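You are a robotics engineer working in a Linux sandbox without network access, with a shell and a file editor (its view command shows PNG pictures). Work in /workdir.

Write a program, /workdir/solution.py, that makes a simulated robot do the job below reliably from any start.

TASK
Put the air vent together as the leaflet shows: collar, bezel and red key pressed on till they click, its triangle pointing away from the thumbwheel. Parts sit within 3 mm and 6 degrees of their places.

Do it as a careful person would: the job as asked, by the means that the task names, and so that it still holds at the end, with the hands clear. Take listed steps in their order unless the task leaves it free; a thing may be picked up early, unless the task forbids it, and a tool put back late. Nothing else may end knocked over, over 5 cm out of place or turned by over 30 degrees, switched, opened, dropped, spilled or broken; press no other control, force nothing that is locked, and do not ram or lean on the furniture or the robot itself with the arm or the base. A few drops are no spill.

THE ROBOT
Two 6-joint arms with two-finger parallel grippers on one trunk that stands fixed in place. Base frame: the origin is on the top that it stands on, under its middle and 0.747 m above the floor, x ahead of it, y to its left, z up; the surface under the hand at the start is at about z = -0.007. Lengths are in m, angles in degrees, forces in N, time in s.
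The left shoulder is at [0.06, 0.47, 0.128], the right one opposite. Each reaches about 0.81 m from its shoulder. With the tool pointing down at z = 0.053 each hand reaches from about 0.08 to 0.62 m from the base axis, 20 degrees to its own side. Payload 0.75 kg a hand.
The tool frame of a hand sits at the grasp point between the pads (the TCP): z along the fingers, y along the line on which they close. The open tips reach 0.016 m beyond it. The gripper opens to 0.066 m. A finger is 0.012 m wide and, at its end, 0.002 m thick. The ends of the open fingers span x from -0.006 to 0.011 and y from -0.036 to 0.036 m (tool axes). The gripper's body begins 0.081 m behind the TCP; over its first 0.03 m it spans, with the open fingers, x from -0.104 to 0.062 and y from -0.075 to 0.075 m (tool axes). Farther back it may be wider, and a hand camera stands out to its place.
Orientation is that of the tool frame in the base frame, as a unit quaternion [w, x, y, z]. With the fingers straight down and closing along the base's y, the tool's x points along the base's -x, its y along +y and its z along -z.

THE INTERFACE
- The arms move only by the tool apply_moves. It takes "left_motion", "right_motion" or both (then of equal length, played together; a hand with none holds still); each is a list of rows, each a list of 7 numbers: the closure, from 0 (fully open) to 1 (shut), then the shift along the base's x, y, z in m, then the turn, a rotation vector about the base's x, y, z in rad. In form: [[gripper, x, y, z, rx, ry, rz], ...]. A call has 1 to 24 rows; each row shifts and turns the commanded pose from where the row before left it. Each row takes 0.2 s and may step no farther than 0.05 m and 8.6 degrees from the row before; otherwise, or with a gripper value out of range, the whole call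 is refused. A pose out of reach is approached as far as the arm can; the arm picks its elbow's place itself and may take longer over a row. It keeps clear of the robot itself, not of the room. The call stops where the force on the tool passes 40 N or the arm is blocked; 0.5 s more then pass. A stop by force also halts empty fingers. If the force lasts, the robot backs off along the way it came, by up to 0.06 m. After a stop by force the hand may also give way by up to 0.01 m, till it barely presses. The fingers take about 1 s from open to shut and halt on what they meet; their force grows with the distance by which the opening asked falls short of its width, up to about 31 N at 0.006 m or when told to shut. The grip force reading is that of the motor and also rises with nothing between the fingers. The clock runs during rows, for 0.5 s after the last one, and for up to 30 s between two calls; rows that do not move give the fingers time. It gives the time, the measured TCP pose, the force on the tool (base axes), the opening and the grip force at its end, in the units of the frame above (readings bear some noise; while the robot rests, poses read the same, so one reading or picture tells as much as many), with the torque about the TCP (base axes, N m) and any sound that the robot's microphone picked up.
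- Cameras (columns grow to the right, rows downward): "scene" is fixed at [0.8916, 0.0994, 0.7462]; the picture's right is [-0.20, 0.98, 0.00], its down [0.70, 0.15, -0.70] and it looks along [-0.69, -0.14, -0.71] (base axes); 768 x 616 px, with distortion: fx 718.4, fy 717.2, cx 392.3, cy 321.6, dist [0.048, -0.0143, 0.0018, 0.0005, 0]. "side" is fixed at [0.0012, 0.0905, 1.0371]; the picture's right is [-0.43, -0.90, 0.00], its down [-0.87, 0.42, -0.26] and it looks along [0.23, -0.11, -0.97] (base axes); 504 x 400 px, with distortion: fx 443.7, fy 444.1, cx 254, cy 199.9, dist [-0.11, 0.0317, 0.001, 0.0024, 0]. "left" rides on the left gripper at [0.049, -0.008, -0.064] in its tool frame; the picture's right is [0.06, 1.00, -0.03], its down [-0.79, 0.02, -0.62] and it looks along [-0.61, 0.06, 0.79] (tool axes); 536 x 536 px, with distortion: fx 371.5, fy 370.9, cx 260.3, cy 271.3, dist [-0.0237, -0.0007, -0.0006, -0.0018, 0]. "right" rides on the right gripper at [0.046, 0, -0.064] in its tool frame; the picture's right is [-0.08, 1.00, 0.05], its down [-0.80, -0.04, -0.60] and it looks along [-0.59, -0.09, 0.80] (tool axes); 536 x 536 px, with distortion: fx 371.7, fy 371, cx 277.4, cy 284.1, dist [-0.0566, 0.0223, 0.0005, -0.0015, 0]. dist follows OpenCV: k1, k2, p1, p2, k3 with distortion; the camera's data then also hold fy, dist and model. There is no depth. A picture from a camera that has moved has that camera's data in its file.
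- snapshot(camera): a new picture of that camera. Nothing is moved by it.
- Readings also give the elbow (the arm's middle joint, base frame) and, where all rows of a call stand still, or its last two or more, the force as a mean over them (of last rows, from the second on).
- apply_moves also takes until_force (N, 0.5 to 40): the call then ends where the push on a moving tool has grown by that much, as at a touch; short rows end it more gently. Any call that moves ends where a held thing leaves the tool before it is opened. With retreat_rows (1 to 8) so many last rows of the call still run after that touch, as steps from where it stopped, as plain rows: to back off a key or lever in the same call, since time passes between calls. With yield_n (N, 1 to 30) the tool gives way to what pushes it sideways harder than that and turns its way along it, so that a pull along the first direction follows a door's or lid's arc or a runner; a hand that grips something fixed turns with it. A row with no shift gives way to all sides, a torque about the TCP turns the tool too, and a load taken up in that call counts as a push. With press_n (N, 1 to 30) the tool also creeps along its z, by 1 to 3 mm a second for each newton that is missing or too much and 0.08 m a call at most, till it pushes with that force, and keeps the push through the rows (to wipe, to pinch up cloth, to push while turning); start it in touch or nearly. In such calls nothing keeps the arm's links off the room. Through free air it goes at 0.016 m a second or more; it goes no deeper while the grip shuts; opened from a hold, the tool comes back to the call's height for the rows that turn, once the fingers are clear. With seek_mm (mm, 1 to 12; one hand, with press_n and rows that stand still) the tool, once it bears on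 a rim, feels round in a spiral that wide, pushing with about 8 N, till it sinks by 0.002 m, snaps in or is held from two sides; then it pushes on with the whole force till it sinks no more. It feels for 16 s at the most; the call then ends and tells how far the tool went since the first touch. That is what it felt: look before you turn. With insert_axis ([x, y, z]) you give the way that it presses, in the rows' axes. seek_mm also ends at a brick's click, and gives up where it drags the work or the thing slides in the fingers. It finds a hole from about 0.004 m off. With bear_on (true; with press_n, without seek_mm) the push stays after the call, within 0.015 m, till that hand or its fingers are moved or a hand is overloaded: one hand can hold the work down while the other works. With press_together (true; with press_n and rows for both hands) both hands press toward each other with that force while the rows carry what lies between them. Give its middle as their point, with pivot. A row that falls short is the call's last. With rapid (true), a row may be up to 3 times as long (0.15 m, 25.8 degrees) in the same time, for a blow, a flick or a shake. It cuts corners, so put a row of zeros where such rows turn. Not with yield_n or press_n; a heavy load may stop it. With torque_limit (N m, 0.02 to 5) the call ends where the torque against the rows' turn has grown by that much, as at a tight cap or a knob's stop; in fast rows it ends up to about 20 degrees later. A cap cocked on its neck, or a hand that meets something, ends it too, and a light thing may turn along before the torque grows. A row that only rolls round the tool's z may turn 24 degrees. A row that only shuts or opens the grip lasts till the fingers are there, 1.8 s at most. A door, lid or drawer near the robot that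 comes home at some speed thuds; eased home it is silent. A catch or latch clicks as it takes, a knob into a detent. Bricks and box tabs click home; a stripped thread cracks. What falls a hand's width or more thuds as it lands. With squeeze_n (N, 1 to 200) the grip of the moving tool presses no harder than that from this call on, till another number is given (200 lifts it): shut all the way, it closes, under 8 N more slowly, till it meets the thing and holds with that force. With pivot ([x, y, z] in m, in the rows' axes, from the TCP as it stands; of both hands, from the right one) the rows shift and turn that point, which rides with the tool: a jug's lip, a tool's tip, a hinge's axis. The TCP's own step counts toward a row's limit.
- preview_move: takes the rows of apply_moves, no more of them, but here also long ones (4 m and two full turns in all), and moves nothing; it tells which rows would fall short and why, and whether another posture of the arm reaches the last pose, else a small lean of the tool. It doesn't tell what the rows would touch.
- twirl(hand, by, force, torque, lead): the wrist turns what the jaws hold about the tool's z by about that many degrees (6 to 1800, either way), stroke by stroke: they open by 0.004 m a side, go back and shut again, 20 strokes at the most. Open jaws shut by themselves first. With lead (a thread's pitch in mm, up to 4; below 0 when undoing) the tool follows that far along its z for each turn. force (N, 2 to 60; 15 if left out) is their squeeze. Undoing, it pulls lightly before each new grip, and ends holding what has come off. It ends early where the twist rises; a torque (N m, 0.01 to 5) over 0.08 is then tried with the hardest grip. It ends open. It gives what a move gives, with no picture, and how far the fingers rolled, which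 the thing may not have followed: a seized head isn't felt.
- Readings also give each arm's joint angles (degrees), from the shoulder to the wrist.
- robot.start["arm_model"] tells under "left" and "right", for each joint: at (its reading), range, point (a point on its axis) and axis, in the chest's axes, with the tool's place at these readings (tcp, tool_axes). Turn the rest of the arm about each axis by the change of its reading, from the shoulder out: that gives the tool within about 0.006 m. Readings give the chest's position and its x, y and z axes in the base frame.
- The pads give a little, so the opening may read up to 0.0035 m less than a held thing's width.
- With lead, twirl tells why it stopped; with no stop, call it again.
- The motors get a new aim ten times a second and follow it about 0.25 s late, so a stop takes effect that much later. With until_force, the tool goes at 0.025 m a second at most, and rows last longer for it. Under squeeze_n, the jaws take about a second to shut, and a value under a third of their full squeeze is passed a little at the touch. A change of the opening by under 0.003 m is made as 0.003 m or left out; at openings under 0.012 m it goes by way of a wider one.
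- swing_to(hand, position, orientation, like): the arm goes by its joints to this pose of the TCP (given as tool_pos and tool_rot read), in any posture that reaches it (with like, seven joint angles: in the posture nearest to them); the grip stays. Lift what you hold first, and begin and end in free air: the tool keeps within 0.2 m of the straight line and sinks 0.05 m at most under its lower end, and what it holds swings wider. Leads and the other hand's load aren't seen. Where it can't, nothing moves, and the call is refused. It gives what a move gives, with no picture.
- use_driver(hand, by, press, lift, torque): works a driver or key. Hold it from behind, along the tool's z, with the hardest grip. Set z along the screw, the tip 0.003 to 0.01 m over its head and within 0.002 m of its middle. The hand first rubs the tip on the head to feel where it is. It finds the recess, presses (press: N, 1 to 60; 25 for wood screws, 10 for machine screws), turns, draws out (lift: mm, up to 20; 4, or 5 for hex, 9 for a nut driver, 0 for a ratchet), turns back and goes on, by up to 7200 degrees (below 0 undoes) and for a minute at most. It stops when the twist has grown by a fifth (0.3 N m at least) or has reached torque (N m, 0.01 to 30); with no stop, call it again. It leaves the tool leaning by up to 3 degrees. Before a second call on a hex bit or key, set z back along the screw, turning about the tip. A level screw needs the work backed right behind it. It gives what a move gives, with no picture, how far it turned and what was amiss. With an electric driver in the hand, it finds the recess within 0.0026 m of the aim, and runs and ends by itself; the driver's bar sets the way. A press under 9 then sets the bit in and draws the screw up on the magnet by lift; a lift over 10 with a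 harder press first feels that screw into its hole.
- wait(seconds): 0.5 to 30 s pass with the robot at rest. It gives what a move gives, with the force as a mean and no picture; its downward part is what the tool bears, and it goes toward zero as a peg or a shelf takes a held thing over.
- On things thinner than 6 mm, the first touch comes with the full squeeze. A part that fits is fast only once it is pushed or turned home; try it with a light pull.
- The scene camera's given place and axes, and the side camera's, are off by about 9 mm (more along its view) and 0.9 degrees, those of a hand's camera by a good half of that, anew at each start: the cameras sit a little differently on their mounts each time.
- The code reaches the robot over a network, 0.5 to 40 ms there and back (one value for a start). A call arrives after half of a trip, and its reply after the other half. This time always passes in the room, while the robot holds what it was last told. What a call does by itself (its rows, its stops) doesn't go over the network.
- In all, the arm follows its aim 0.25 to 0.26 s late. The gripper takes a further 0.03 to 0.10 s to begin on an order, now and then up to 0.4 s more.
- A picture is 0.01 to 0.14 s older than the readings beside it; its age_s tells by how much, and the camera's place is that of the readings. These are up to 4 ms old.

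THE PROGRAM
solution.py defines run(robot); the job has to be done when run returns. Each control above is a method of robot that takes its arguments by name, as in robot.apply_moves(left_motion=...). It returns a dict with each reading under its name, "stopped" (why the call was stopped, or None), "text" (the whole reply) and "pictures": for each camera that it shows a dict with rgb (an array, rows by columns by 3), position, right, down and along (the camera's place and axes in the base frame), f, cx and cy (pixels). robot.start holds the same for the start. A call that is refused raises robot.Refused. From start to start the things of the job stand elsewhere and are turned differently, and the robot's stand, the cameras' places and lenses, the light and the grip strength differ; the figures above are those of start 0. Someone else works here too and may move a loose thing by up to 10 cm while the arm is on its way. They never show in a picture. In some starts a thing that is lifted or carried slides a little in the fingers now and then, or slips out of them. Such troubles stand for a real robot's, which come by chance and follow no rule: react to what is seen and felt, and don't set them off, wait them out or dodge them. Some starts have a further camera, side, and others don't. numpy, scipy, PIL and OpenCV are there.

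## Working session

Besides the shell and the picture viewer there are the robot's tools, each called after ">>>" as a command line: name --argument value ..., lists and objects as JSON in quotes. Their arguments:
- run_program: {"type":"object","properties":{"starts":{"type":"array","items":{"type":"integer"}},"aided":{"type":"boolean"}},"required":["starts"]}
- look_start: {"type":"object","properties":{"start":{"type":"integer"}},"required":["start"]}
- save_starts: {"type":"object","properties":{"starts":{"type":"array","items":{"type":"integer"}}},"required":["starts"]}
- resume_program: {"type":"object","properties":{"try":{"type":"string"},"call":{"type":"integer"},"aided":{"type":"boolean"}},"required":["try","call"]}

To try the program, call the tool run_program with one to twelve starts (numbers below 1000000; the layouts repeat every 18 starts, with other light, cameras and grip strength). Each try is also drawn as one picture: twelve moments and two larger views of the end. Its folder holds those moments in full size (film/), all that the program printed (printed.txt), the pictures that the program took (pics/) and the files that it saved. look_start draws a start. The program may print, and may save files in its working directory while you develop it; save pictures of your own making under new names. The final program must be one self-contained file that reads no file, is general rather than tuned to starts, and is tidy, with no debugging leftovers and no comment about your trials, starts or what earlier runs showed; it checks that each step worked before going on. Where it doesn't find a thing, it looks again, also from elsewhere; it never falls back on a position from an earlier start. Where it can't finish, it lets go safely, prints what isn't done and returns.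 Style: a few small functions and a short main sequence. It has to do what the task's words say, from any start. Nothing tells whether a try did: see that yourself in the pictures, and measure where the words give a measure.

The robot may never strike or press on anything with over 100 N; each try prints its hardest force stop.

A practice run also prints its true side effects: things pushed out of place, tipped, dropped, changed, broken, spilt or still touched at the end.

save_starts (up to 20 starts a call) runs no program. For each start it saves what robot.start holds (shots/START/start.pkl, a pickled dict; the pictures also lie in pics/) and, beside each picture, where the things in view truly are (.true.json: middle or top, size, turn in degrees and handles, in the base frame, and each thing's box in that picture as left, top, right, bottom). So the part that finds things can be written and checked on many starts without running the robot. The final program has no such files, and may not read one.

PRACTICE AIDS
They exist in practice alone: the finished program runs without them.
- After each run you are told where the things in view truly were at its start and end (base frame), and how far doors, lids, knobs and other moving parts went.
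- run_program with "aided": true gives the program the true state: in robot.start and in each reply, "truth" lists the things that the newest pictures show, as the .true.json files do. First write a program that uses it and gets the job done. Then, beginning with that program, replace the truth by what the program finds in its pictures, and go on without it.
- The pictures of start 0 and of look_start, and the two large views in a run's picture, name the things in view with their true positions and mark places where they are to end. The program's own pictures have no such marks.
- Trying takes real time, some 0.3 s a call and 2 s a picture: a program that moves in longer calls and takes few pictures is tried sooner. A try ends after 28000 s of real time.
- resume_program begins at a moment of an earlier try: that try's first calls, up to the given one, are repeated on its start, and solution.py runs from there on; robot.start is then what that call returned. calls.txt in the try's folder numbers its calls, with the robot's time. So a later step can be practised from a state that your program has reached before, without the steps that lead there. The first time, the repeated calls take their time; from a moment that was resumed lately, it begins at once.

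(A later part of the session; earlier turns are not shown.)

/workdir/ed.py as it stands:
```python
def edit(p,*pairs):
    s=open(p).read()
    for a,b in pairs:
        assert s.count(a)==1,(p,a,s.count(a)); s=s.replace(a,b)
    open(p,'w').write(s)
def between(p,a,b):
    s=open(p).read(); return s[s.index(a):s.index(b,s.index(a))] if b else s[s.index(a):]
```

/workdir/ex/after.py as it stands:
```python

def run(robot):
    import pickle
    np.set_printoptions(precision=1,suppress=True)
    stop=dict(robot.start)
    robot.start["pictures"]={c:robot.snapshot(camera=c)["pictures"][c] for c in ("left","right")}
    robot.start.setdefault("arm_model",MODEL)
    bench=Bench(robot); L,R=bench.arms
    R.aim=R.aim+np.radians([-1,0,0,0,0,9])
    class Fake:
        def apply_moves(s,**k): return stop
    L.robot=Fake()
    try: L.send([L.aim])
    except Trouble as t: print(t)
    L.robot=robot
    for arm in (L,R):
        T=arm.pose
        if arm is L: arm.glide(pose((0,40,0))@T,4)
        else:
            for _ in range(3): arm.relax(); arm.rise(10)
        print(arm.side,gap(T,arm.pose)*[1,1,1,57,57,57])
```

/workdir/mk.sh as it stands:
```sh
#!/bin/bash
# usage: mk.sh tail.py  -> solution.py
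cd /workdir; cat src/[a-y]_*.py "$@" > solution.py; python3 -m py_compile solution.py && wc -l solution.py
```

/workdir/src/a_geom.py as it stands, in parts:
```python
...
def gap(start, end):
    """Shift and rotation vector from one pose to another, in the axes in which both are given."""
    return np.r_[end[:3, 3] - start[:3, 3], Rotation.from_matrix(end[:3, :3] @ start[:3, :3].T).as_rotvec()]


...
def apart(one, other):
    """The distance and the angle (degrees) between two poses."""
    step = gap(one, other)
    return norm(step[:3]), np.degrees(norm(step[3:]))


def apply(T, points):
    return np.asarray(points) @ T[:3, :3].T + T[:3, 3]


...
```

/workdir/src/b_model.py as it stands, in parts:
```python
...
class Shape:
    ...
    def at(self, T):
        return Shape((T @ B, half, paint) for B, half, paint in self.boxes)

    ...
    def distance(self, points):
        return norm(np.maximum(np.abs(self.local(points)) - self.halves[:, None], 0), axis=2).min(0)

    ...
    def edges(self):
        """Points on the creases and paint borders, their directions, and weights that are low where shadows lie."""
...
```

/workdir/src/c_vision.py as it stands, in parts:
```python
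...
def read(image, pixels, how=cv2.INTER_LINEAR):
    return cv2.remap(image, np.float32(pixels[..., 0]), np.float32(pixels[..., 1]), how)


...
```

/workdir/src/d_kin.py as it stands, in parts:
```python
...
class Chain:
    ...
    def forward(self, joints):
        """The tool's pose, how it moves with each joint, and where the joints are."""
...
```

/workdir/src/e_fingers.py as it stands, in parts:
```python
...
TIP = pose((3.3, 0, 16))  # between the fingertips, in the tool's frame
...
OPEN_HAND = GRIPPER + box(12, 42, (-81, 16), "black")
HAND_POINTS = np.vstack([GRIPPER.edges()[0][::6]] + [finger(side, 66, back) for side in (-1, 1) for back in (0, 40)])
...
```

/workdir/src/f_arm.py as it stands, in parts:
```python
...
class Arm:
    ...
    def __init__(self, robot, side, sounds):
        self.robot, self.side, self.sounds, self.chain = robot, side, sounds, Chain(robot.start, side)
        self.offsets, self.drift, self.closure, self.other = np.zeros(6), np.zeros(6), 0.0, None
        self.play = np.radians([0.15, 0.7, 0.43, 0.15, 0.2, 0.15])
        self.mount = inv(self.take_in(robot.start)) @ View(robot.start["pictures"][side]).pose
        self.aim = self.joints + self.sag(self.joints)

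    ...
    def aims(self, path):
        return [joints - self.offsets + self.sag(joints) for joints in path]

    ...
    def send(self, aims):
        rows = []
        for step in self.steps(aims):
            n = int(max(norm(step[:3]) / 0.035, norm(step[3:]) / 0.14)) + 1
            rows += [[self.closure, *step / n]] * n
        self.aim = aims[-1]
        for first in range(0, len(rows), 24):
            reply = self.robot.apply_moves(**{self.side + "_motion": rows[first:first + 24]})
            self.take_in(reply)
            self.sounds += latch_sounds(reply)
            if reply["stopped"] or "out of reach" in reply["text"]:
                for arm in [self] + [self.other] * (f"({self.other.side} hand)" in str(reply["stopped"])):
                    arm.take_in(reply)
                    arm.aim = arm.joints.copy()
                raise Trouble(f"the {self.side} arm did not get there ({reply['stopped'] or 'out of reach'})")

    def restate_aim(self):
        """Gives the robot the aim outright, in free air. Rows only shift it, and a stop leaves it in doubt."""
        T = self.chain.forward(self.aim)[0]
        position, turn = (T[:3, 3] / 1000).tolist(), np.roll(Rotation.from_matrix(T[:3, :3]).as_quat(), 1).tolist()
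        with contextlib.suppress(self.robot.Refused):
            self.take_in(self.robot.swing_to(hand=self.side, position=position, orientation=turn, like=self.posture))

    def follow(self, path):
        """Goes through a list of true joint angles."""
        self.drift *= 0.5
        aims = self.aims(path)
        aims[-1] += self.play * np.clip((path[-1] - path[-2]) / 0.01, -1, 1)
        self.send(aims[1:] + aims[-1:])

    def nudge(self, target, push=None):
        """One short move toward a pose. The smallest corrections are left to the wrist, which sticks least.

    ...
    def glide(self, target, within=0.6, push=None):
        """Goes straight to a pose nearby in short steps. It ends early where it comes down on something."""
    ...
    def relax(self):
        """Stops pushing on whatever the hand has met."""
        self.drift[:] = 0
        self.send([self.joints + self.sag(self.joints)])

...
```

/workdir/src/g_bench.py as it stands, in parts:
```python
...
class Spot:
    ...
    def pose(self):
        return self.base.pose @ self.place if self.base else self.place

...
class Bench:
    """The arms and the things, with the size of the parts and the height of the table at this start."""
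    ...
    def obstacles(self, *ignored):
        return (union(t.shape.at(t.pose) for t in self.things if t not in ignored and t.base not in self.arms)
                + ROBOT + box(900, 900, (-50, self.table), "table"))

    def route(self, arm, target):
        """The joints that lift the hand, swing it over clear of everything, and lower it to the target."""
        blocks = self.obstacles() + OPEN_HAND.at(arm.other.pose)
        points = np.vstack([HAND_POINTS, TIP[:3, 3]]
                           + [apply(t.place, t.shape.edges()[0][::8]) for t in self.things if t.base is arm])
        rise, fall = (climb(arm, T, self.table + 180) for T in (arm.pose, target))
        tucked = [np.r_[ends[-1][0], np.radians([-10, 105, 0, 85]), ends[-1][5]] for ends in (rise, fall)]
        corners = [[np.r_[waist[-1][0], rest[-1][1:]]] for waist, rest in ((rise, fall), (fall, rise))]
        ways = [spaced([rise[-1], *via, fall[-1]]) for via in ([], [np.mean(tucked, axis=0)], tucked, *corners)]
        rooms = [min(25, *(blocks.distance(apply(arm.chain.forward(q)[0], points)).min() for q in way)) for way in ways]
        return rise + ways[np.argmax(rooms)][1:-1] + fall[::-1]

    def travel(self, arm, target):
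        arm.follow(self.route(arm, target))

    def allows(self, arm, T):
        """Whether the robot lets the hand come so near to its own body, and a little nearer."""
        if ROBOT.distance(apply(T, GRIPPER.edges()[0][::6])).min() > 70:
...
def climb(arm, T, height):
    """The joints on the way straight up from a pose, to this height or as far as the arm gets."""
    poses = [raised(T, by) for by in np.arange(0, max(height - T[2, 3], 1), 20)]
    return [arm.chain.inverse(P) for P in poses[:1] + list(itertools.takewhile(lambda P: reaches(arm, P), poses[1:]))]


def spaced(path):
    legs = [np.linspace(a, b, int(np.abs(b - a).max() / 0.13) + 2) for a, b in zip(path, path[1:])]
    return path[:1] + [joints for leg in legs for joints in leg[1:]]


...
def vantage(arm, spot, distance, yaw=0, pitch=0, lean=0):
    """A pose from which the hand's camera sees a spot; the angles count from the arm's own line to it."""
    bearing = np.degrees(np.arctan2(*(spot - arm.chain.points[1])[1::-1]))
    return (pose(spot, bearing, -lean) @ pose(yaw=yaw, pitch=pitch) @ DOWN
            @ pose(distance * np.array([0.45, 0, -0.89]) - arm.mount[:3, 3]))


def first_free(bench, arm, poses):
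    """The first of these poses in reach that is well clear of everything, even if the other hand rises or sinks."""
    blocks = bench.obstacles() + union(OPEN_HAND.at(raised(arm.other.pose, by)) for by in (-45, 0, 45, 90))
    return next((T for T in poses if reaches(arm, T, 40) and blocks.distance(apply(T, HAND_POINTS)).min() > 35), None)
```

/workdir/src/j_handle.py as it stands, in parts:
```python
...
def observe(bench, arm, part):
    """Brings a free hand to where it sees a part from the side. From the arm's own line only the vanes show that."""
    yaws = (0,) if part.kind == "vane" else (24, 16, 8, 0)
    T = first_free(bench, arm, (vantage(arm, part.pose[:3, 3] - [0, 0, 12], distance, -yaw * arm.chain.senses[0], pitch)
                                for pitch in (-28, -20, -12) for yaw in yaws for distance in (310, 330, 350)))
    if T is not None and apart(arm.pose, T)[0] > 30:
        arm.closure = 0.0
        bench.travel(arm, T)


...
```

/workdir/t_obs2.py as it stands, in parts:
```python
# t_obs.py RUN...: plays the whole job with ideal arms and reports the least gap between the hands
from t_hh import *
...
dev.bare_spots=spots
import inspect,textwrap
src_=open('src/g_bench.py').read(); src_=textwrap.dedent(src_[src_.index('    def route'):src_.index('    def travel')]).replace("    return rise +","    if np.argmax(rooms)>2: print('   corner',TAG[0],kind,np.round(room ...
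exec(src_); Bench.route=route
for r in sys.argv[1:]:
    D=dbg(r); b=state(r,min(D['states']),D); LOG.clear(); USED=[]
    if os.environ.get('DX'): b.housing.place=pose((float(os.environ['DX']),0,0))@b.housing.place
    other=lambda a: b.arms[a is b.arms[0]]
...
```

View /workdir/v/end.png

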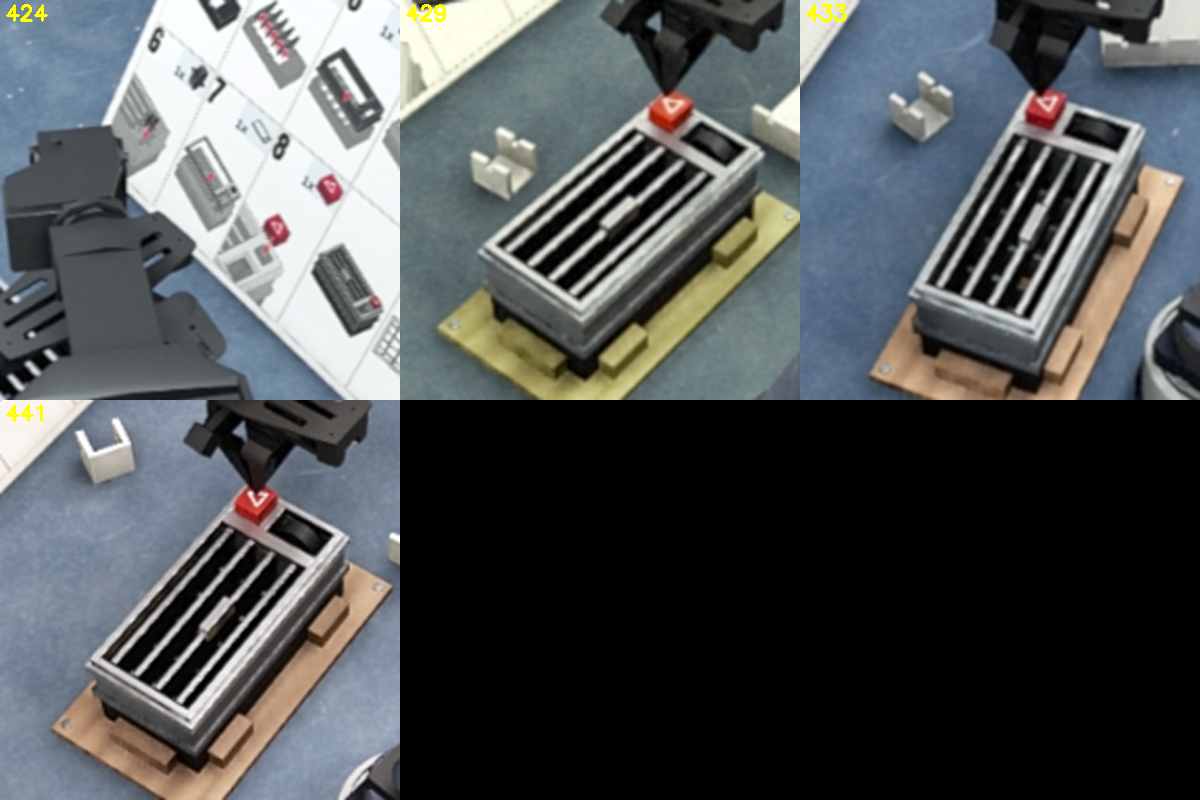

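```bash
cd /workdir && python3 - <<'E'
from ed import *
edit('src/g_bench.py',
(between('src/g_bench.py','    def route','    def travel'),'''    def route(self, arm, target):
        """The joints that lift the hand, swing it over clear of everything, and lower it to the target."""
        blocks, other = self.obstacles(), OPEN_HAND.at(arm.other.pose)
        points = np.vstack([HAND_POINTS, TIP[:3, 3]]
                           + [apply(t.place, t.shape.edges()[0][::8]) for t in self.things if t.base is arm])

        def room(joints):
            there = apply(arm.chain.forward(joints)[0], points)
            return min(25, blocks.distance(there).min(), other.distance(there).min() / 2)

        rise, fall = (climb(arm, T, self.table + 180) for T in (arm.pose, target))
        tucked = [np.r_[ends[-1][0], np.radians([-10, 105, 0, 85]), ends[-1][5]] for ends in (rise, fall)]
        corners = [[np.r_[waist[-1][0], rest[-1][1:]]] for waist, rest in ((rise, fall), (fall, rise))]
        ways = [spaced([rise[-1], *via, fall[-1]]) for via in ([], [np.mean(tucked, axis=0)], tucked, *corners)]
        return rise + max(ways, key=lambda way: min(map(room, way)))[1:-1] + fall[::-1]

'''))
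edit('src/f_arm.py',
('''        self.offsets, self.drift, self.closure, self.other = np.zeros(6), np.zeros(6), 0.0, None
''','''        self.offsets, self.drift, self.closure, self.stopped, self.other = np.zeros(6), np.zeros(6), 0.0, False, None
'''),
('''                    arm.aim = arm.joints.copy()
''','''                    arm.aim, arm.stopped = arm.joints.copy(), True
'''),
('''like=self.posture))
''','''like=self.posture))
            self.stopped = False
'''),
('''        """Goes through a list of true joint angles."""''','''        """Goes through a list of true joint angles that ends in free air."""'''),
('''        self.send(aims[1:] + aims[-1:])
''','''        self.send(aims[1:] + aims[-1:])
        if self.stopped:
            self.restate_aim()
'''))
s=open('t_obs.py').read()
s=s.replace("for r in sys.argv[1:]:","""import inspect,textwrap
src_=open('src/g_bench.py').read(); src_=textwrap.dedent(src_[src_.index('    def route'):src_.index('    def travel')]).replace("    return rise +","    rooms=[min(map(room,w)) for w in ways]\\n    if np.argmax(rooms)>2 or max(rooms)<17: print('   way',np.argmax(rooms),TAG[0],kind,np.round(rooms),np.degrees([rise[-1][0],fall[-1][0]]).round())\\n    return rise +")
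exec(src_); Bench.route=route
for r in sys.argv[1:]:""")
open('t_obs2.py','w').write(s)
edit('ex/after.py',("    R.aim=R.aim+","    R.closure=1.0; R.aim=R.aim+"),("            for _ in range(3): arm.relax(); arm.rise(10)\n","            arm.relax(); arm.rise(20); bench.travel(arm,T); print('after travel',gap(T,arm.pose)*[1,1,1,57,57,57],arm.stopped); arm.glide(T); print('after glide',gap(T,arm.pose)*[1,1,1,57,57,57])\n            for _ in range(3): arm.relax(); arm.rise(10)\n"))
E
awk 'length>120{print FILENAME": "FNR}' src/*.py; ./mk.sh /tmp/m.py ex/after.py
(python3 t_obs2.py 027_start342 031_start343 027_start344 027_start345 022_start328 025_start329 032_start348 032_start349 048_start422 > /tmp/a.txt 2>&1 & python3 t_obs2.py 061_start441 061_start424 031_start335 031_start336 031_start337 031_start338 061_start429 031_start340 025_start341 > /tmp/b.txt 2>&1; wait); cat /tmp/a.txt /tmp/b.txt | grep -v "/-28"; grep -c NONE /tmp/a.txt /tmp/b.txt
```

```text
1473 solution.py
   way 4 in collar [24. 16. 17.  8. 25.] [26. 91.]
342 0 [301.   0.] in 47s glide 62c park 49c 
   way 4 in collar [18.  8.  9.  9. 25.] [ 26. 102.]
   way 4 in tabbed slat [20.  0.  0.  8. 25.] [ 26. 111.]
   way 4 in tabbed slat [20.  0.  0.  8. 25.] [ 26. 111.]
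   way 1 fetch thumbwheel [ 6. 16. 16. 16.  0.] [75. 90.]
   way 1 bring thumbwheel [ 9. 16. 16.  0. 16.] [90. 81.]
343 1 [156.  -5.] in 50t glide 62c park 55b 
   way 4 in tabbed slat [20. 17. 20. 10. 25.] [26. 90.]
   way 4 in tabbed slat [20. 17. 20. 10. 25.] [26. 90.]
   way 4 in slat [13.  4. 13.  0. 25.] [26. 93.]
   way 4 in slat [13.  4. 13.  0. 25.] [26. 93.]
   way 4 in slat [14.  9. 22.  0. 25.] [26. 88.]
   way 4 in slat [14.  9. 22.  0. 25.] [26. 88.]
344 2 [260. -52.] in 51c glide 54s park 48s 
   way 4 in collar [17. 12. 13.  7. 23.] [26. 94.]
345 3 [265.  14.] in 46c glide 50c park 52c 
   way 4 in collar [24.  1.  0. 19. 25.] [ 26. 107.]
   way 3 park tabbed slat [23.  6.  6. 25. 13.] [99. 26.]
   way 3 park slat [23.  6.  6. 25. 13.] [99. 26.]
   way 4 in slat [21.  2.  2.  4. 25.] [26. 97.]
   way 3 park slat [16.  2.  0. 25.  0.] [97. 26.]
   way 4 in slat [21.  2.  2.  4. 25.] [26. 97.]
   way 3 park slat [16.  2.  0. 25.  0.] [97. 26.]
328 4 [210. -43.] in 49c glide 58v park 51c 
   way 4 in collar [24. 11. 12. 11. 25.] [26. 93.]
   way 3 park collar [23. 13. 13. 25. 12.] [93. 26.]
   way 3 park tabbed slat [24. 15. 16. 25.  9.] [91. 26.]
   way 3 park slat [24. 15. 16. 25.  9.] [91. 26.]
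329 5 [253. -38.] in 57t glide 54k park 60c 
348 6 [297. -66.] fetch 142k bring 145k in 41s glide 46s park 49s 
   way 4 in collar [23. 17. 20. 12. 25.] [26. 97.]
   way 4 in tabbed slat [12.  6. 18.  5. 25.] [26. 92.]
   way 3 park tabbed slat [22.  8.  7. 25.  8.] [92. 26.]
   way 4 in tabbed slat [12.  6. 18.  5. 25.] [26. 92.]
   way 3 park slat [22.  8.  7. 25.  8.] [92. 26.]
   way 0 fetch key [9. 8. 6. 9. 9.] [73. 78.]
   way 0 bring key [9. 9. 6. 9. 9.] [78. 51.]
349 7 [239.  34.] fetch 156v bring 156v in 50c glide 58c park 49c 
   way 4 in tabbed slat [20. 11. 15.  4. 25.] [26. 94.]
   way 4 in tabbed slat [20. 11. 15.  4. 25.] [26. 94.]
422 8 [253. -19.] in 46s glide 54k park 55t 
   way 4 in collar [16.  0.  0.  6. 25.] [ 26. 102.]
   way 3 park collar [15.  3.  0. 25.  8.] [102.  26.]
   way 4 in tabbed slat [23. 10. 10.  9. 25.] [ 26. 103.]
   way 4 in tabbed slat [23. 10. 10.  9. 25.] [ 26. 103.]
   way 4 in slat [10.  0.  0.  2. 23.] [ 26. 106.]
   way 3 park slat [18.  5.  6. 25.  8.] [106.  26.]
   way 4 in slat [10.  0.  0.  2. 23.] [ 26. 106.]
   way 3 park slat [18.  5.  6. 25.  8.] [106.  26.]
441 9 [194. -24.] in 46s glide 48s park 56c 
   way 4 in collar [23.  3.  3. 10. 25.] [26. 98.]
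   way 3 park collar [22.  6.  5. 25. 12.] [98. 26.]
   way 4 in tabbed slat [20. 16. 23.  8. 25.] [26. 97.]
   way 4 in tabbed slat [20. 16. 23.  8. 25.] [26. 97.]
   way 4 in slat [14.  6. 14.  0. 25.] [26. 95.]
   way 4 in slat [14.  6. 14.  0. 25.] [26. 95.]
   way 4 in slat [15.  6. 15.  0. 25.] [26. 93.]
   way 4 in slat [15.  6. 15.  0. 25.] [26. 93.]
424 10 [222. -45.] fetch 139k bring 142k in 49s glide 52k park 47s 
   way 4 in collar [24. 18. 15. 12. 25.] [26. 92.]
   way 3 park collar [25. 14. 13. 25. 13.] [92. 26.]
335 11 [265.  -8.] in 53s glide 64c park 65c 
   way 4 in tabbed slat [20. 17. 23.  6. 25.] [26. 88.]
   way 4 in tabbed slat [20. 17. 23.  6. 25.] [26. 88.]
336 12 [276. -30.] bring 144k in 50t glide 53t park 59c 
337 13 [230.  -6.] fetch 202t bring 202t in 51s glide 72c park 52c 
   way 4 in collar [24. 19. 20.  8. 25.] [26. 94.]
   way 3 park collar [24. 17. 19. 25.  9.] [94. 26.]
   way 4 in collar [17.  8. 13.  7. 22.] [26. 95.]
338 14 [261.   3.] in 44c glide 47c park 52t 
   way 4 in collar [22.  0.  0. 11. 25.] [ 26. 103.]
   way 3 park collar [19.  0.  0. 25. 10.] [103.  26.]
   way 4 in collar [14.  0.  0.  8. 19.] [ 26. 109.]
   way 4 in slat [14. 12. 19.  0. 25.] [26. 97.]
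   way 3 park slat [22. 20. 23. 25.  6.] [97. 26.]
   way 4 in slat [14. 12. 19.  0. 25.] [26. 97.]
   way 3 park slat [22. 20. 23. 25.  6.] [97. 26.]
429 15 [214. -66.] fetch 175v bring 135c in 36c glide 52s park 61c 
340 16 [309. -38.] fetch 142v bring 142v in 42t glide 44t park 51v 
   way 4 in collar [25.  9.  5. 16. 25.] [26. 90.]
   way 4 in slat [24. 18. 25.  3. 25.] [26. 85.]
   way 4 in slat [24. 18. 25.  3. 25.] [26. 85.]
341 17 [274. -87.] fetch 129v bring 129v in 44s glide 49s park 51s 
/tmp/a.txt:0
/tmp/b.txt:1
```

>>> resume_program --try "054_start441" --call 463

```text
start 441: the program ran to its end; ended at 581 s after 26 calls; force stops 1, the hardest at 49 N; side effects: av slat0 is still touched; picture: runs/063_start441/film.png
truly, at the start (base frame, m): short vane middle [0.076, 0.285, 0.017], turned -171.0 degrees; short vane middle [0.081, 0.253, 0.017], turned -171.0 degrees; short vane middle [0.085, 0.222, 0.017], turned -171.0 degrees; short vane middle [0.09, 0.19, 0.017], turned -171.0 degrees; short vane middle [0.095, 0.158, 0.017], turned -171.0 degrees; long slat middle [0.078, -0.262, 0.017], turned 100.0 degrees; tabbed slat middle [0.107, -0.257, 0.02], turned 100.0 degrees; long slat middle [0.167, -0.246, 0.017], turned 100.0 degrees; long slat middle [0.137, -0.251, 0.017], turned 100.0 degrees; thumbwheel middle [0.324, 0.013, 0.012], turned 154.0 degrees; vent collar middle [0.232, 0.225, 0.013], turned -78.0 degrees; vent bezel middle [0.346, -0.27, 0.005], turned -97.0 degrees; hazard key middle [0.318, 0.129, 0.002], turned 151.0 degrees; vent housing middle [0.195, -0.024, 0.022], turned -82.0 degrees; wheel stand middle [0.391, -0.09, 0.011], turned -113.0 degrees; leaflet middle [0.521, 0.025, 0.128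], turned -82.0 degrees
truly, at the end (base frame, m): short vane middle [0.201, -0.059, 0.033], turned -172.0 degrees; short vane middle [0.197, -0.033, 0.033], turned 8.0 degrees; short vane middle [0.193, -0.007, 0.033], turned 9.0 degrees; short vane middle [0.189, 0.018, 0.033], turned 9.0 degrees; short vane middle [0.185, 0.044, 0.033], turned 8.0 degrees; long slat middle [0.16, -0.018, 0.126], turned 108.0 degrees; tabbed slat middle [0.184, -0.01, 0.067], turned 98.0 degrees; long slat middle [0.167, -0.246, 0.017], turned 100.0 degrees; long slat middle [0.137, -0.251, 0.017], turned 100.0 degrees; thumbwheel middle [0.324, 0.013, 0.012], turned 154.0 degrees; vent collar middle [0.195, -0.024, 0.053], turned -82.0 degrees; vent bezel middle [0.346, -0.27, 0.005], turned -97.0 degrees; hazard key middle [0.318, 0.129, 0.002], turned 151.0 degrees; vent housing middle [0.195, -0.024, 0.022], turned -82.0 degrees; vane stand middle [0.086, 0.221, 0.009], turned 9.0 degrees; wheel stand middle [0.391, -0.09, 0.011], turned -113.0 degrees
the left arm did not get there (stopped in row 14 (right hand): the force on the tool passed its limit at 49 N (the readings are from after the stop) (hand on the other arm); the commanded pose is now the measured one)
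left [-0.6 39.2  1.2 -0.1  0.  -0. ]
after travel [ 0.3 -0.1 -1.3  0.  -0.  -0.7] False
after glide [ 0.1 -0.5 -0.2 -0.2  0.1  0.1]
right [ 0.3  1.4 18.1  0.3  0.1  0.1]
```

```bash
cd /workdir && grep -h -B1 "/-28" /tmp/b.txt | grep -v "^--" | sed 's#/-28##g'
```

```text
441 9 [194. -24.] in 46s glide 48s park 56c 
      v0 v0 v0 v0 v0 c330/24 t350/24 s350/24 s330/24 s24 t8 b24 k16
424 10 [222. -45.] fetch 139k bring 142k in 49s glide 52k park 47s 
      v0 v0 v0 v0 v0 c330/24 t330/24 s330/24 s330/24 s330/24 t8 b350/24 k16
335 11 [265.  -8.] in 53s glide 64c park 65c 
      v0 v0 v0 v0 v0 c350/24 t24 s24 s24 s24 t16 b24 k24
336 12 [276. -30.] bring 144k in 50t glide 53t park 59c 
      v0 v0 v0 v0 v0 c330/24 t24 s24 s24 s24 t16 b24 k24
337 13 [230.  -6.] fetch 202t bring 202t in 51s glide 72c park 52c 
      v0 v0 v0 v0 v0 c330/24 t24 s24 s24 s24 t16 b24 k16
338 14 [261.   3.] in 44c glide 47c park 52t 
      v0 v0 v0 v0 v0 c350/24 t24 s24 s24 s24 t16 b24 k24
429 15 [214. -66.] fetch 175v bring 135c in 36c glide 52s park 61c 
      v0 v0 v0 v0 v0 c330/24 t330/24 sNONE s330/24 s24 t8 b16 k8
340 16 [309. -38.] fetch 142v bring 142v in 42t glide 44t park 51v 
      v0 v330/0 v330/0 v0 v0 c330/24 t24 s24 s24 s24 t24 b24 k24
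341 17 [274. -87.] fetch 129v bring 129v in 44s glide 49s park 51s 
      v0 v0 v0 v0 v0 v0 c24 t24 s330/16 s24 s24 t16 b16 k24
```

```bash
cd /workdir && python3 - <<'E'
from ed import *
edit('src/j_handle.py',
(between('src/j_handle.py','    yaws = (0,) if part.kind == "vane"','    if T is not None and apart(arm.pose, T)[0] > 30'),
'''    middle, yaws = part.pose[:3, 3] - [0, 0, 12], (0,) if part.kind == "vane" else (24, 16, 8, 0)
    choices = itertools.product((310, 370), (-28, -20, -12), yaws, (0, 20, 40))
    T = first_free(bench, arm, (vantage(arm, middle, distance + more, -yaw * arm.chain.senses[0], pitch)
                                for distance, pitch, yaw, more in choices))
'''))
E
(python3 t_obs.py 061_start429 031_start339 040_start357 040_start375 020_start321 061_start433 > /tmp/a.txt 2>&1 & DX=-25 python3 t_obs.py 061_start441 061_start429 061_start424 022_start328 > /tmp/b.txt 2>&1; wait); cat /tmp/a.txt /tmp/b.txt | sed 's#/-28##g'
```

```text
429 15 [214. -66.] fetch 175v bring 135c in 36c glide 52s park 56s 
      v0 v0 v0 v0 v0 c330/24 t330/24 s370/24 s330/24 s24 t8 b16 k8
339 15 [213. -66.] fetch 173v bring 136c in 37c glide 54s park 61c 
      v0 v0 v0 v0 v0 c330/24 t350/24 s350/24 s350/24 s24 t8 b16 k8
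357 15 [214. -66.] bring 135c in 37c glide 45s park 60v 
      v0 v0 v0 v0 v0 v0 c330/24 t350/24 s350/24 s330/24 s24 t8 b16 k8
375 15 [214. -66.] fetch 175v bring 135c in 37c glide 38s park 61c 
      v0 v0 v0 v0 v0 c330/24 t330/24 s330/24 s330/24 s24 t8 b16 k8
321 15 [214. -66.] bring 135c in 37c glide 47s park 60v 
      v0 v0 v0 v0 v0 v0 c330/24 t350/24 s350/24 s350/24 s330/24 t8 b16 k8
433 1 [156.  -5.] in 50t glide 61c park 54c 
      v0 v0 v0 v0 v0 c24 t350/24 s330/24 s330/24 s330/24 t330/16 b24 k330/16
441 9 [169. -24.] fetch 126k bring 126k in 42s glide 44s park 55c 
      v0 v0 v0 v0 v0 c24 t350/24 s350/24 s350/24 s350/24 t330/8 b24 k8
429 15 [189. -66.] fetch 175v bring 143c in 40s glide 41s park 57c 
      v0 v0 v0 v0 v0 c330/24 t330/24 s330/24 s330/24 s330/24 t0 b350/24 k8
424 10 [197. -45.] fetch 177k bring 184k in 46s glide 50s park 54t 
      v0 v0 v0 v0 v0 c330/24 t330/24 s330/24 s330/24 s330/24 t350/8 b350/24 k8
328 4 [185. -43.] in 53t glide 60s park 50c 
      v0 v0 v0 v0 v0 c330/24 t24 s24 s24 s24 t330/8 b330/24 k8
```

```bash
cd /workdir && ./mk.sh && cp solution.py old/solution_064.py && awk 'length>120' solution.py | wc -l && diff old/solution_053.py solution.py; python3 -m pyflakes solution.py 2>&1 | head
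```

```text
1450 solution.py
0
469a470,473
> OPEN_HAND = GRIPPER + box(12, 42, (-81, 16), "black")
> HAND_POINTS = np.vstack([GRIPPER.edges()[0][::6]] + [finger(side, 66, back) for side in (-1, 1) for back in (0, 40)])
> 
> 
522c526
<         self.offsets, self.drift, self.closure = np.zeros(6), np.zeros(6), 0.0
---
>         self.offsets, self.drift, self.closure, self.stopped, self.other = np.zeros(6), np.zeros(6), 0.0, False, None
564c568,570
<                 self.aim = self.joints.copy()
---
>                 for arm in [self] + [self.other] * (f"({self.other.side} hand)" in str(reply["stopped"])):
>                     arm.take_in(reply)
>                     arm.aim, arm.stopped = arm.joints.copy(), True
572a579
>             self.stopped = False
575c582
<         """Goes through a list of true joint angles."""
---
>         """Goes through a list of true joint angles that ends in free air."""
579a587,588
>         if self.stopped:
>             self.restate_aim()
660a670
>         self.arms[1].other, self.arms[0].other = self.arms
672,674d681
<     def other(self, arm):
<         return self.arms[arm is self.arms[0]]
< 
728,729c735,736
<         blocks = self.obstacles() + GRIPPER.at(self.other(arm).pose)
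<         points = np.vstack([GRIPPER.edges()[0][::6], TIP[:3, 3]]
---
>         blocks, other = self.obstacles(), OPEN_HAND.at(arm.other.pose)
>         points = np.vstack([HAND_POINTS, TIP[:3, 3]]
730a738,742
> 
>         def room(joints):
>             there = apply(arm.chain.forward(joints)[0], points)
>             return min(25, blocks.distance(there).min(), other.distance(there).min() / 2)
> 
733,735c745,747
<         ways = [spaced([rise[-1], *via, fall[-1]]) for via in ([], [np.mean(tucked, axis=0)], tucked)]
<         rooms = [min(25, *(blocks.distance(apply(arm.chain.forward(q)[0], points)).min() for q in way)) for way in ways]
<         return rise + ways[np.argmax(rooms)][1:-1] + fall[::-1]
---
>         corners = [[np.r_[waist[-1][0], rest[-1][1:]]] for waist, rest in ((rise, fall), (fall, rise))]
>         ways = [spaced([rise[-1], *via, fall[-1]]) for via in ([], [np.mean(tucked, axis=0)], tucked, *corners)]
>         return rise + max(ways, key=lambda way: min(map(room, way)))[1:-1] + fall[::-1]
785,787c797,799
<     """The first of these poses that the arm reaches, well clear of everything, or None."""
<     blocks, points = bench.obstacles(), np.vstack([GRIPPER.edges()[0][::6], finger(1, 66, 0), finger(-1, 66, 0)])
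<     return next((T for T in poses if reaches(arm, T, 40) and blocks.distance(apply(T, points)).min() > 35), None)
---
>     """The first of these poses in reach that is well clear of everything, even if the other hand rises or sinks."""
>     blocks = bench.obstacles() + union(OPEN_HAND.at(raised(arm.other.pose, by)) for by in (-45, 0, 45, 90))
>     return next((T for T in poses if reaches(arm, T, 40) and blocks.distance(apply(T, HAND_POINTS)).min() > 35), None)
810c822
<         bench.park(bench.other(arm))
---
>         bench.park(arm.other)
868c880
<         bench.park(bench.other(arm))
---
>         bench.park(arm.other)
1122c1134
<     bench.park(bench.other(arm))
---
>     bench.park(arm.other)
1165,1167c1177,1180
<     yaws = (0,) if part.kind == "vane" else (24, 16, 8, 0)
<     T = first_free(bench, arm, (vantage(arm, part.pose[:3, 3] - [0, 0, 12], 310, -yaw * arm.chain.senses[0], pitch)
<                                 for pitch in (-28, -20, -12) for yaw in yaws))
---
>     middle, yaws = part.pose[:3, 3] - [0, 0, 12], (0,) if part.kind == "vane" else (24, 16, 8, 0)
>     choices = itertools.product((310, 370), (-28, -20, -12), yaws, (0, 20, 40))
>     T = first_free(bench, arm, (vantage(arm, middle, distance + more, -yaw * arm.chain.senses[0], pitch)
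>                                 for distance, pitch, yaw, more in choices))
1183c1196
<     views = [bench.look(arm)] + bench.aligned([bench.look(bench.other(arm)), bench.picture("scene")])
---
>     views = [bench.look(arm)] + bench.aligned([bench.look(arm.other), bench.picture("scene")])
1198a1212
>         bench.park(arm.other)
1201c1215
<             observe(bench, bench.other(arm), part)
---
>             observe(bench, arm.other, part)
1256c1270
<     bench.park(bench.other(arm))
---
>     bench.park(arm.other)
1272c1286
<         observe(bench, bench.other(slat.tried[-1].arm), slat)
---
>         observe(bench, slat.tried[-1].arm.other, slat)
1323,1326c1337,1339
<         with contextlib.suppress(Trouble):
<             arm.relax()
<             arm.open_to(arm.width + 9)
<             arm.rise(20)
---
>         for action, *amount in ((arm.relax,), (arm.open_to, arm.width + 9), (arm.rise, 20)):
>             with contextlib.suppress(Trouble):
>                 action(*amount)
python3.13: No module named pyflakes
```

>>> run_program --starts '[459,447,445,446,448,449]'

```text
start 459: the program ran to its end; ended at 1111 s after 1012 calls; force stops 0; side effects: none; picture: runs/064_start459/film.png
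truly, at the start (base frame, m): short vane middle [0.076, 0.285, 0.017], turned -171.0 degrees; short vane middle [0.081, 0.253, 0.017], turned -171.0 degrees; short vane middle [0.085, 0.222, 0.017], turned -171.0 degrees; short vane middle [0.09, 0.19, 0.017], turned -171.0 degrees; short vane middle [0.095, 0.158, 0.017], turned -171.0 degrees; long slat middle [0.078, -0.262, 0.017], turned 100.0 degrees; tabbed slat middle [0.107, -0.257, 0.02], turned 100.0 degrees; long slat middle [0.167, -0.246, 0.017], turned 100.0 degrees; long slat middle [0.137, -0.251, 0.017], turned 100.0 degrees; thumbwheel middle [0.324, 0.013, 0.012], turned 154.0 degrees; vent collar middle [0.232, 0.225, 0.013], turned -78.0 degrees; vent bezel middle [0.346, -0.27, 0.005], turned -97.0 degrees; hazard key middle [0.318, 0.129, 0.002], turned 151.0 degrees; wheel stand middle [0.391, -0.09, 0.011], turned -113.0 degrees; leaflet middle [0.521, 0.025, 0.128], turned -82.0 degrees; vent housing middle [0.195, -0.024, 0.022], turned -82.0 degrees
truly, at the end (base frame, m): short vane middle [0.186, 0.044, 0.033], turned -172.0 degrees; short vane middle [0.19, 0.019, 0.033], turned 8.0 degrees; short vane middle [0.194, -0.007, 0.033], turned -172.0 degrees; short vane middle [0.198, -0.033, 0.033], turned -172.0 degrees; short vane middle [0.201, -0.059, 0.033], turned -172.0 degrees; long slat middle [0.167, -0.011, 0.064], turned 98.0 degrees; tabbed slat middle [0.185, -0.008, 0.067], turned 98.0 degrees; long slat middle [0.22, -0.004, 0.064], turned 98.0 degrees; long slat middle [0.202, -0.007, 0.064], turned 98.0 degrees; thumbwheel middle [0.193, -0.099, 0.067], turned 98.0 degrees; vent collar middle [0.196, -0.024, 0.053], turned -82.0 degrees; vent bezel middle [0.196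, -0.024, 0.075], turned -82.0 degrees; hazard key middle [0.228, -0.093, 0.086], turned -83.0 degrees; slat stand middle [0.122, -0.253, 0.009], turned -80.0 degrees; detailing brush middle [0.453, 0.428, 0.007], turned -58.0 degrees; vane stand middle [0.085, 0.223, 0.009], turned 9.0 degrees
the collar is not where it was; looking again

start 447: the program ran to its end; ended at 1045 s after 953 calls; force stops 0; side effects: none; picture: runs/064_start447/film.png
truly, at the start (base frame, m): short vane middle [0.047, 0.269, 0.017], turned -168.0 degrees; short vane middle [0.054, 0.237, 0.017], turned -168.0 degrees; short vane middle [0.061, 0.204, 0.017], turned -168.0 degrees; short vane middle [0.068, 0.172, 0.017], turned -168.0 degrees; short vane middle [0.075, 0.139, 0.017], turned -168.0 degrees; long slat middle [0.201, -0.32, 0.017], turned 102.0 degrees; tabbed slat middle [0.231, -0.314, 0.02], turned 102.0 degrees; long slat middle [0.17, -0.326, 0.017], turned 102.0 degrees; long slat middle [0.262, -0.307, 0.017], turned 102.0 degrees; thumbwheel middle [0.378, 0.022, 0.012], turned 114.0 degrees; vent collar middle [0.325, 0.272, 0.013], turned -18.0 degrees; vent bezel middle [0.41, -0.255, 0.004], turned -79.0 degrees; hazard key middle [0.142, -0.212, 0.001], turned -78.0 degrees; wheel stand middle [0.345, -0.056, 0.009], turned -75.0 degrees; vent housing middle [0.211, -0.066, 0.021], turned -79.0 degrees; slat stand middle [0.216, -0.317, 0.009], turned -78.0 degrees
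truly, at the end (base frame, m): short vane middle [0.218, -0.101, 0.033], turned 11.0 degrees; short vane middle [0.213, -0.075, 0.033], turned 11.0 degrees; short vane middle [0.208, -0.048, 0.033], turned 11.0 degrees; short vane middle [0.203, -0.022, 0.033], turned 11.0 degrees; short vane middle [0.197, 0.005, 0.033], turned 11.0 degrees; long slat middle [0.18, -0.054, 0.066], turned 101.0 degrees; tabbed slat middle [0.198, -0.05, 0.069], turned -79.0 degrees; long slat middle [0.235, -0.043, 0.066], turned -79.0 degrees; long slat middle [0.216, -0.047, 0.066], turned -79.0 degrees; thumbwheel middle [0.211, -0.144, 0.069], turned 101.0 degrees; vent collar middle [0.211, -0.066, 0.054], turned -79.0 degrees; vent bezel middle [0.211, -0.066, 0.077], turned -79.0 degrees; hazard key middle [0.248, -0.136, 0.089], turned -79.0 degrees; slat stand middle [0.216, -0.317, 0.009], turned -78.0 degrees; vent housing middle [0.211, -0.066, 0.021], turned -79.0 degrees; detailing brush middle [0.512, 0.437, 0.005], turned -96.0 degrees

start 445: the program ran to its end; ended at 942 s after 856 calls; force stops 0; side effects: none; picture: runs/064_start445/film.png
truly, at the start (base frame, m): short vane middle [0.151, 0.236, 0.015], turned 127.0 degrees; short vane middle [0.124, 0.216, 0.015], turned 127.0 degrees; short vane middle [0.097, 0.195, 0.015], turned 127.0 degrees; short vane middle [0.07, 0.175, 0.015], turned 127.0 degrees; short vane middle [0.043, 0.154, 0.015], turned 127.0 degrees; long slat middle [0.187, -0.254, 0.015], turned 96.0 degrees; tabbed slat middle [0.25, -0.248, 0.018], turned 96.0 degrees; long slat middle [0.155, -0.257, 0.015], turned 96.0 degrees; long slat middle [0.218, -0.251, 0.015], turned 96.0 degrees; thumbwheel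 middle [0.384, 0.111, 0.01], turned 175.0 degrees; vent collar middle [0.386, 0.261, 0.011], turned -12.0 degrees; vent bezel middle [0.49, -0.348, 0.002], turned 158.0 degrees; hazard key middle [0.326, 0.033, -0.001], turned 179.0 degrees; wheel stand middle [0.368, -0.09, 0.01], turned 96.0 degrees; vent housing middle [0.228, -0.004, 0.019], turned -88.0 degrees; leaflet middle [0.554, -0.029, 0.124], turned -84.0 degrees
truly, at the end (base frame, m): short vane middle [0.225, 0.068, 0.032], turned -178.0 degrees; short vane middle [0.227, 0.041, 0.032], turned -178.0 degrees; short vane middle [0.228, 0.013, 0.032], turned -178.0 degrees; short vane middle [0.229, -0.014, 0.031], turned -178.0 degrees; short vane middle [0.23, -0.041, 0.031], turned -178.0 degrees; long slat middle [0.237, 0.013, 0.064], turned 92.0 degrees; tabbed slat middle [0.218, 0.013, 0.068], turned 93.0 degrees; long slat middle [0.256, 0.014, 0.064], turned -88.0 degrees; long slat middle [0.199, 0.012, 0.064], turned 92.0 degrees; thumbwheel middle [0.216, -0.083, 0.068], turned -87.0 degrees; vent collar middle [0.228, -0.004, 0.052], turned -88.0 degrees; vent bezel middle [0.228, -0.004, 0.076], turned -88.0 degrees; hazard key middle [0.254, -0.081, 0.088], turned -88.0 degrees; slat stand middle [0.202, -0.252, 0.007], turned -84.0 degrees; vane stand middle [0.097, 0.196, 0.007], turned -53.0 degrees; wheel stand middle [0.368, -0.09, 0.01], turned 96.0 degrees

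start 446: the program ran to its end; ended at 1170 s after 1516 calls; force stops 0; side effects: none; picture: runs/064_start446/film.png
truly, at the start (base frame, m): short vane middle [0.191, 0.267, 0.02], turned -155.0 degrees; short vane middle [0.204, 0.24, 0.02], turned -155.0 degrees; short vane middle [0.216, 0.213, 0.02], turned -155.0 degrees; short vane middle [0.229, 0.185, 0.02], turned -155.0 degrees; short vane middle [0.242, 0.158, 0.02], turned -155.0 degrees; long slat middle [0.141, -0.263, 0.02], turned 70.0 degrees; tabbed slat middle [0.167, -0.272, 0.023], turned -110.0 degrees; long slat middle [0.114, -0.253, 0.02], turned 70.0 degrees; long slat middle [0.194, -0.282, 0.02], turned -110.0 degrees; thumbwheel middle [0.108, -0.031, 0.016], turned 174.0 degrees; vent collar middle [0.397, 0.205, 0.017], turned -87.0 degrees; vent bezel middle [0.389, -0.29, 0.009], turned -9.0 degrees; hazard key middle [0.393, 0.078, 0.006], turned -1.0 degrees; vane stand middle [0.216, 0.213, 0.013], turned 25.0 degrees; vent housing middle [0.258, 0.002, 0.024], turned -87.0 degrees; wheel stand middle [0.422, -0.076, 0.013], turned -132.0 degrees
truly, at the end (base frame, m): long slat middle [0.265, 0.018, 0.065], turned -87.0 degrees; tabbed slat middle [0.248, 0.017, 0.067], turned 93.0 degrees; long slat middle [0.231, 0.016, 0.065], turned 93.0 degrees; long slat middle [0.282, 0.019, 0.065], turned 93.0 degrees; thumbwheel middle [0.249, -0.069, 0.067], turned 93.0 degrees; vent collar middle [0.257, 0.002, 0.054], turned -87.0 degrees; vent bezel middle [0.257, 0.002, 0.075], turned -87.0 degrees; hazard key middle [0.282, -0.066, 0.085], turned -87.0 degrees; slat stand middle [0.154, -0.267, 0.013], turned -110.0 degrees; vane stand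 middle [0.216, 0.214, 0.013], turned 25.0 degrees; detailing brush middle [0.53, 0.488, 0.01], turned -33.0 degrees; cleaner bottle middle [0.616, -0.489, 0.108], turned -137.0 degrees; vent housing middle [0.257, 0.002, 0.024], turned -87.0 degrees; wheel stand middle [0.422, -0.076, 0.013], turned -132.0 degrees

start 448: the program ran to its end; ended at 987 s after 887 calls; force stops 0; side effects: none; picture: runs/064_start448/film.png
truly, at the start (base frame, m): short vane middle [0.212, 0.245, 0.012], turned 178.0 degrees; short vane middle [0.211, 0.213, 0.012], turned 178.0 degrees; short vane middle [0.21, 0.182, 0.012], turned 178.0 degrees; short vane middle [0.209, 0.15, 0.012], turned 178.0 degrees; short vane middle [0.208, 0.118, 0.012], turned 178.0 degrees; long slat middle [0.123, -0.234, 0.012], turned -72.0 degrees; tabbed slat middle [0.152, -0.224, 0.015], turned -72.0 degrees; long slat middle [0.18, -0.215, 0.012], turned -72.0 degrees; long slat middle [0.208, -0.206, 0.012], turned -72.0 degrees; thumbwheel middle [0.489, -0.01, 0.008], turned -25.0 degrees; vent collar middle [0.382, 0.165, 0.009], turned -38.0 degrees; vent bezel middle [0.431, -0.26, 0.0], turned 103.0 degrees; hazard key middle [0.297, -0.212, -0.003], turned -82.0 degrees; vent housing middle [0.311, -0.038, 0.017], turned -85.0 degrees; wheel stand middle [0.443, -0.115, 0.005], turned -72.0 degrees; slat stand middle [0.166, -0.22, 0.005], turned -72.0 degrees
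truly, at the end (base frame, m): short vane middle [0.314, -0.072, 0.028], turned 5.0 degrees; short vane middle [0.312, -0.046, 0.028], turned 5.0 degrees; short vane middle [0.31, -0.021, 0.028], turned 5.0 degrees; short vane middle [0.307, 0.005, 0.028], turned 5.0 degrees; short vane middle [0.305, 0.03, 0.028], turned 5.0 degrees; long slat middle [0.318, -0.021, 0.059], turned 95.0 degrees; tabbed slat middle [0.3, -0.022, 0.062], turned -85.0 degrees; long slat middle [0.283, -0.024, 0.059], turned -85.0 degrees; long slat middle [0.336, -0.019, 0.059], turned -85.0 degrees; thumbwheel middle [0.303, -0.112, 0.062], turned -85.0 degrees; vent collar middle [0.31, -0.038, 0.048], turned -85.0 degrees; vent bezel middle [0.31, -0.038, 0.07], turned -85.0 degrees; hazard key middle [0.338, -0.108, 0.081], turned -85.0 degrees; slat stand middle [0.164, -0.219, 0.005], turned -72.0 degrees; vane stand middle [0.21, 0.184, 0.005], turned -2.0 degrees; vent housing middle [0.31, -0.038, 0.017], turned -85.0 degrees

start 449: the program ran to its end; ended at 1039 s after 923 calls; force stops 0; side effects: none; picture: runs/064_start449/film.png
truly, at the start (base frame, m): short vane middle [0.248, 0.211, 0.015], turned 165.0 degrees; short vane middle [0.24, 0.181, 0.015], turned 165.0 degrees; short vane middle [0.232, 0.151, 0.015], turned 165.0 degrees; short vane middle [0.225, 0.12, 0.015], turned 165.0 degrees; short vane middle [0.217, 0.09, 0.015], turned 166.0 degrees; long slat middle [0.283, -0.354, 0.015], turned -100.0 degrees; tabbed slat middle [0.226, -0.343, 0.018], turned -100.0 degrees; long slat middle [0.197, -0.338, 0.015], turned 80.0 degrees; long slat middle [0.254, -0.349, 0.015], turned 80.0 degrees; thumbwheel middle [0.109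, -0.342, 0.011], turned -151.0 degrees; vent collar middle [0.41, 0.241, 0.012], turned -49.0 degrees; vent bezel middle [0.379, -0.284, 0.003], turned -95.0 degrees; hazard key middle [0.118, -0.139, 0.0], turned -36.0 degrees; detailing brush middle [0.607, 0.368, 0.005], turned -39.0 degrees; slat stand middle [0.24, -0.346, 0.008], turned -100.0 degrees; cleaner bottle middle [0.607, -0.584, 0.097], turned -105.0 degrees
truly, at the end (base frame, m): short vane middle [0.275, -0.124, 0.031], turned -1.0 degrees; short vane middle [0.275, -0.098, 0.031], turned 180.0 degrees; short vane middle [0.275, -0.073, 0.031], turned 179.0 degrees; short vane middle [0.276, -0.047, 0.031], turned 0.0 degrees; short vane middle [0.276, -0.022, 0.031], turned 0.0 degrees; long slat middle [0.249, -0.073, 0.061], turned 90.0 degrees; tabbed slat middle [0.267, -0.073, 0.064], turned -90.0 degrees; long slat middle [0.302, -0.073, 0.061], turned 89.0 degrees; long slat middle [0.284, -0.073, 0.061], turned 90.0 degrees; thumbwheel middle [0.261, -0.162, 0.064], turned 89.0 degrees; vent collar middle [0.275, -0.089, 0.05], turned -90.0 degrees; vent bezel middle [0.275, -0.089, 0.072], turned -90.0 degrees; hazard key middle [0.296, -0.161, 0.083], turned -91.0 degrees; slat stand middle [0.239, -0.346, 0.008], turned -100.0 degrees; vent housing middle [0.275, -0.089, 0.019], turned -90.0 degrees; vane stand middle [0.233, 0.152, 0.008], turned -14.0 degrees
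```

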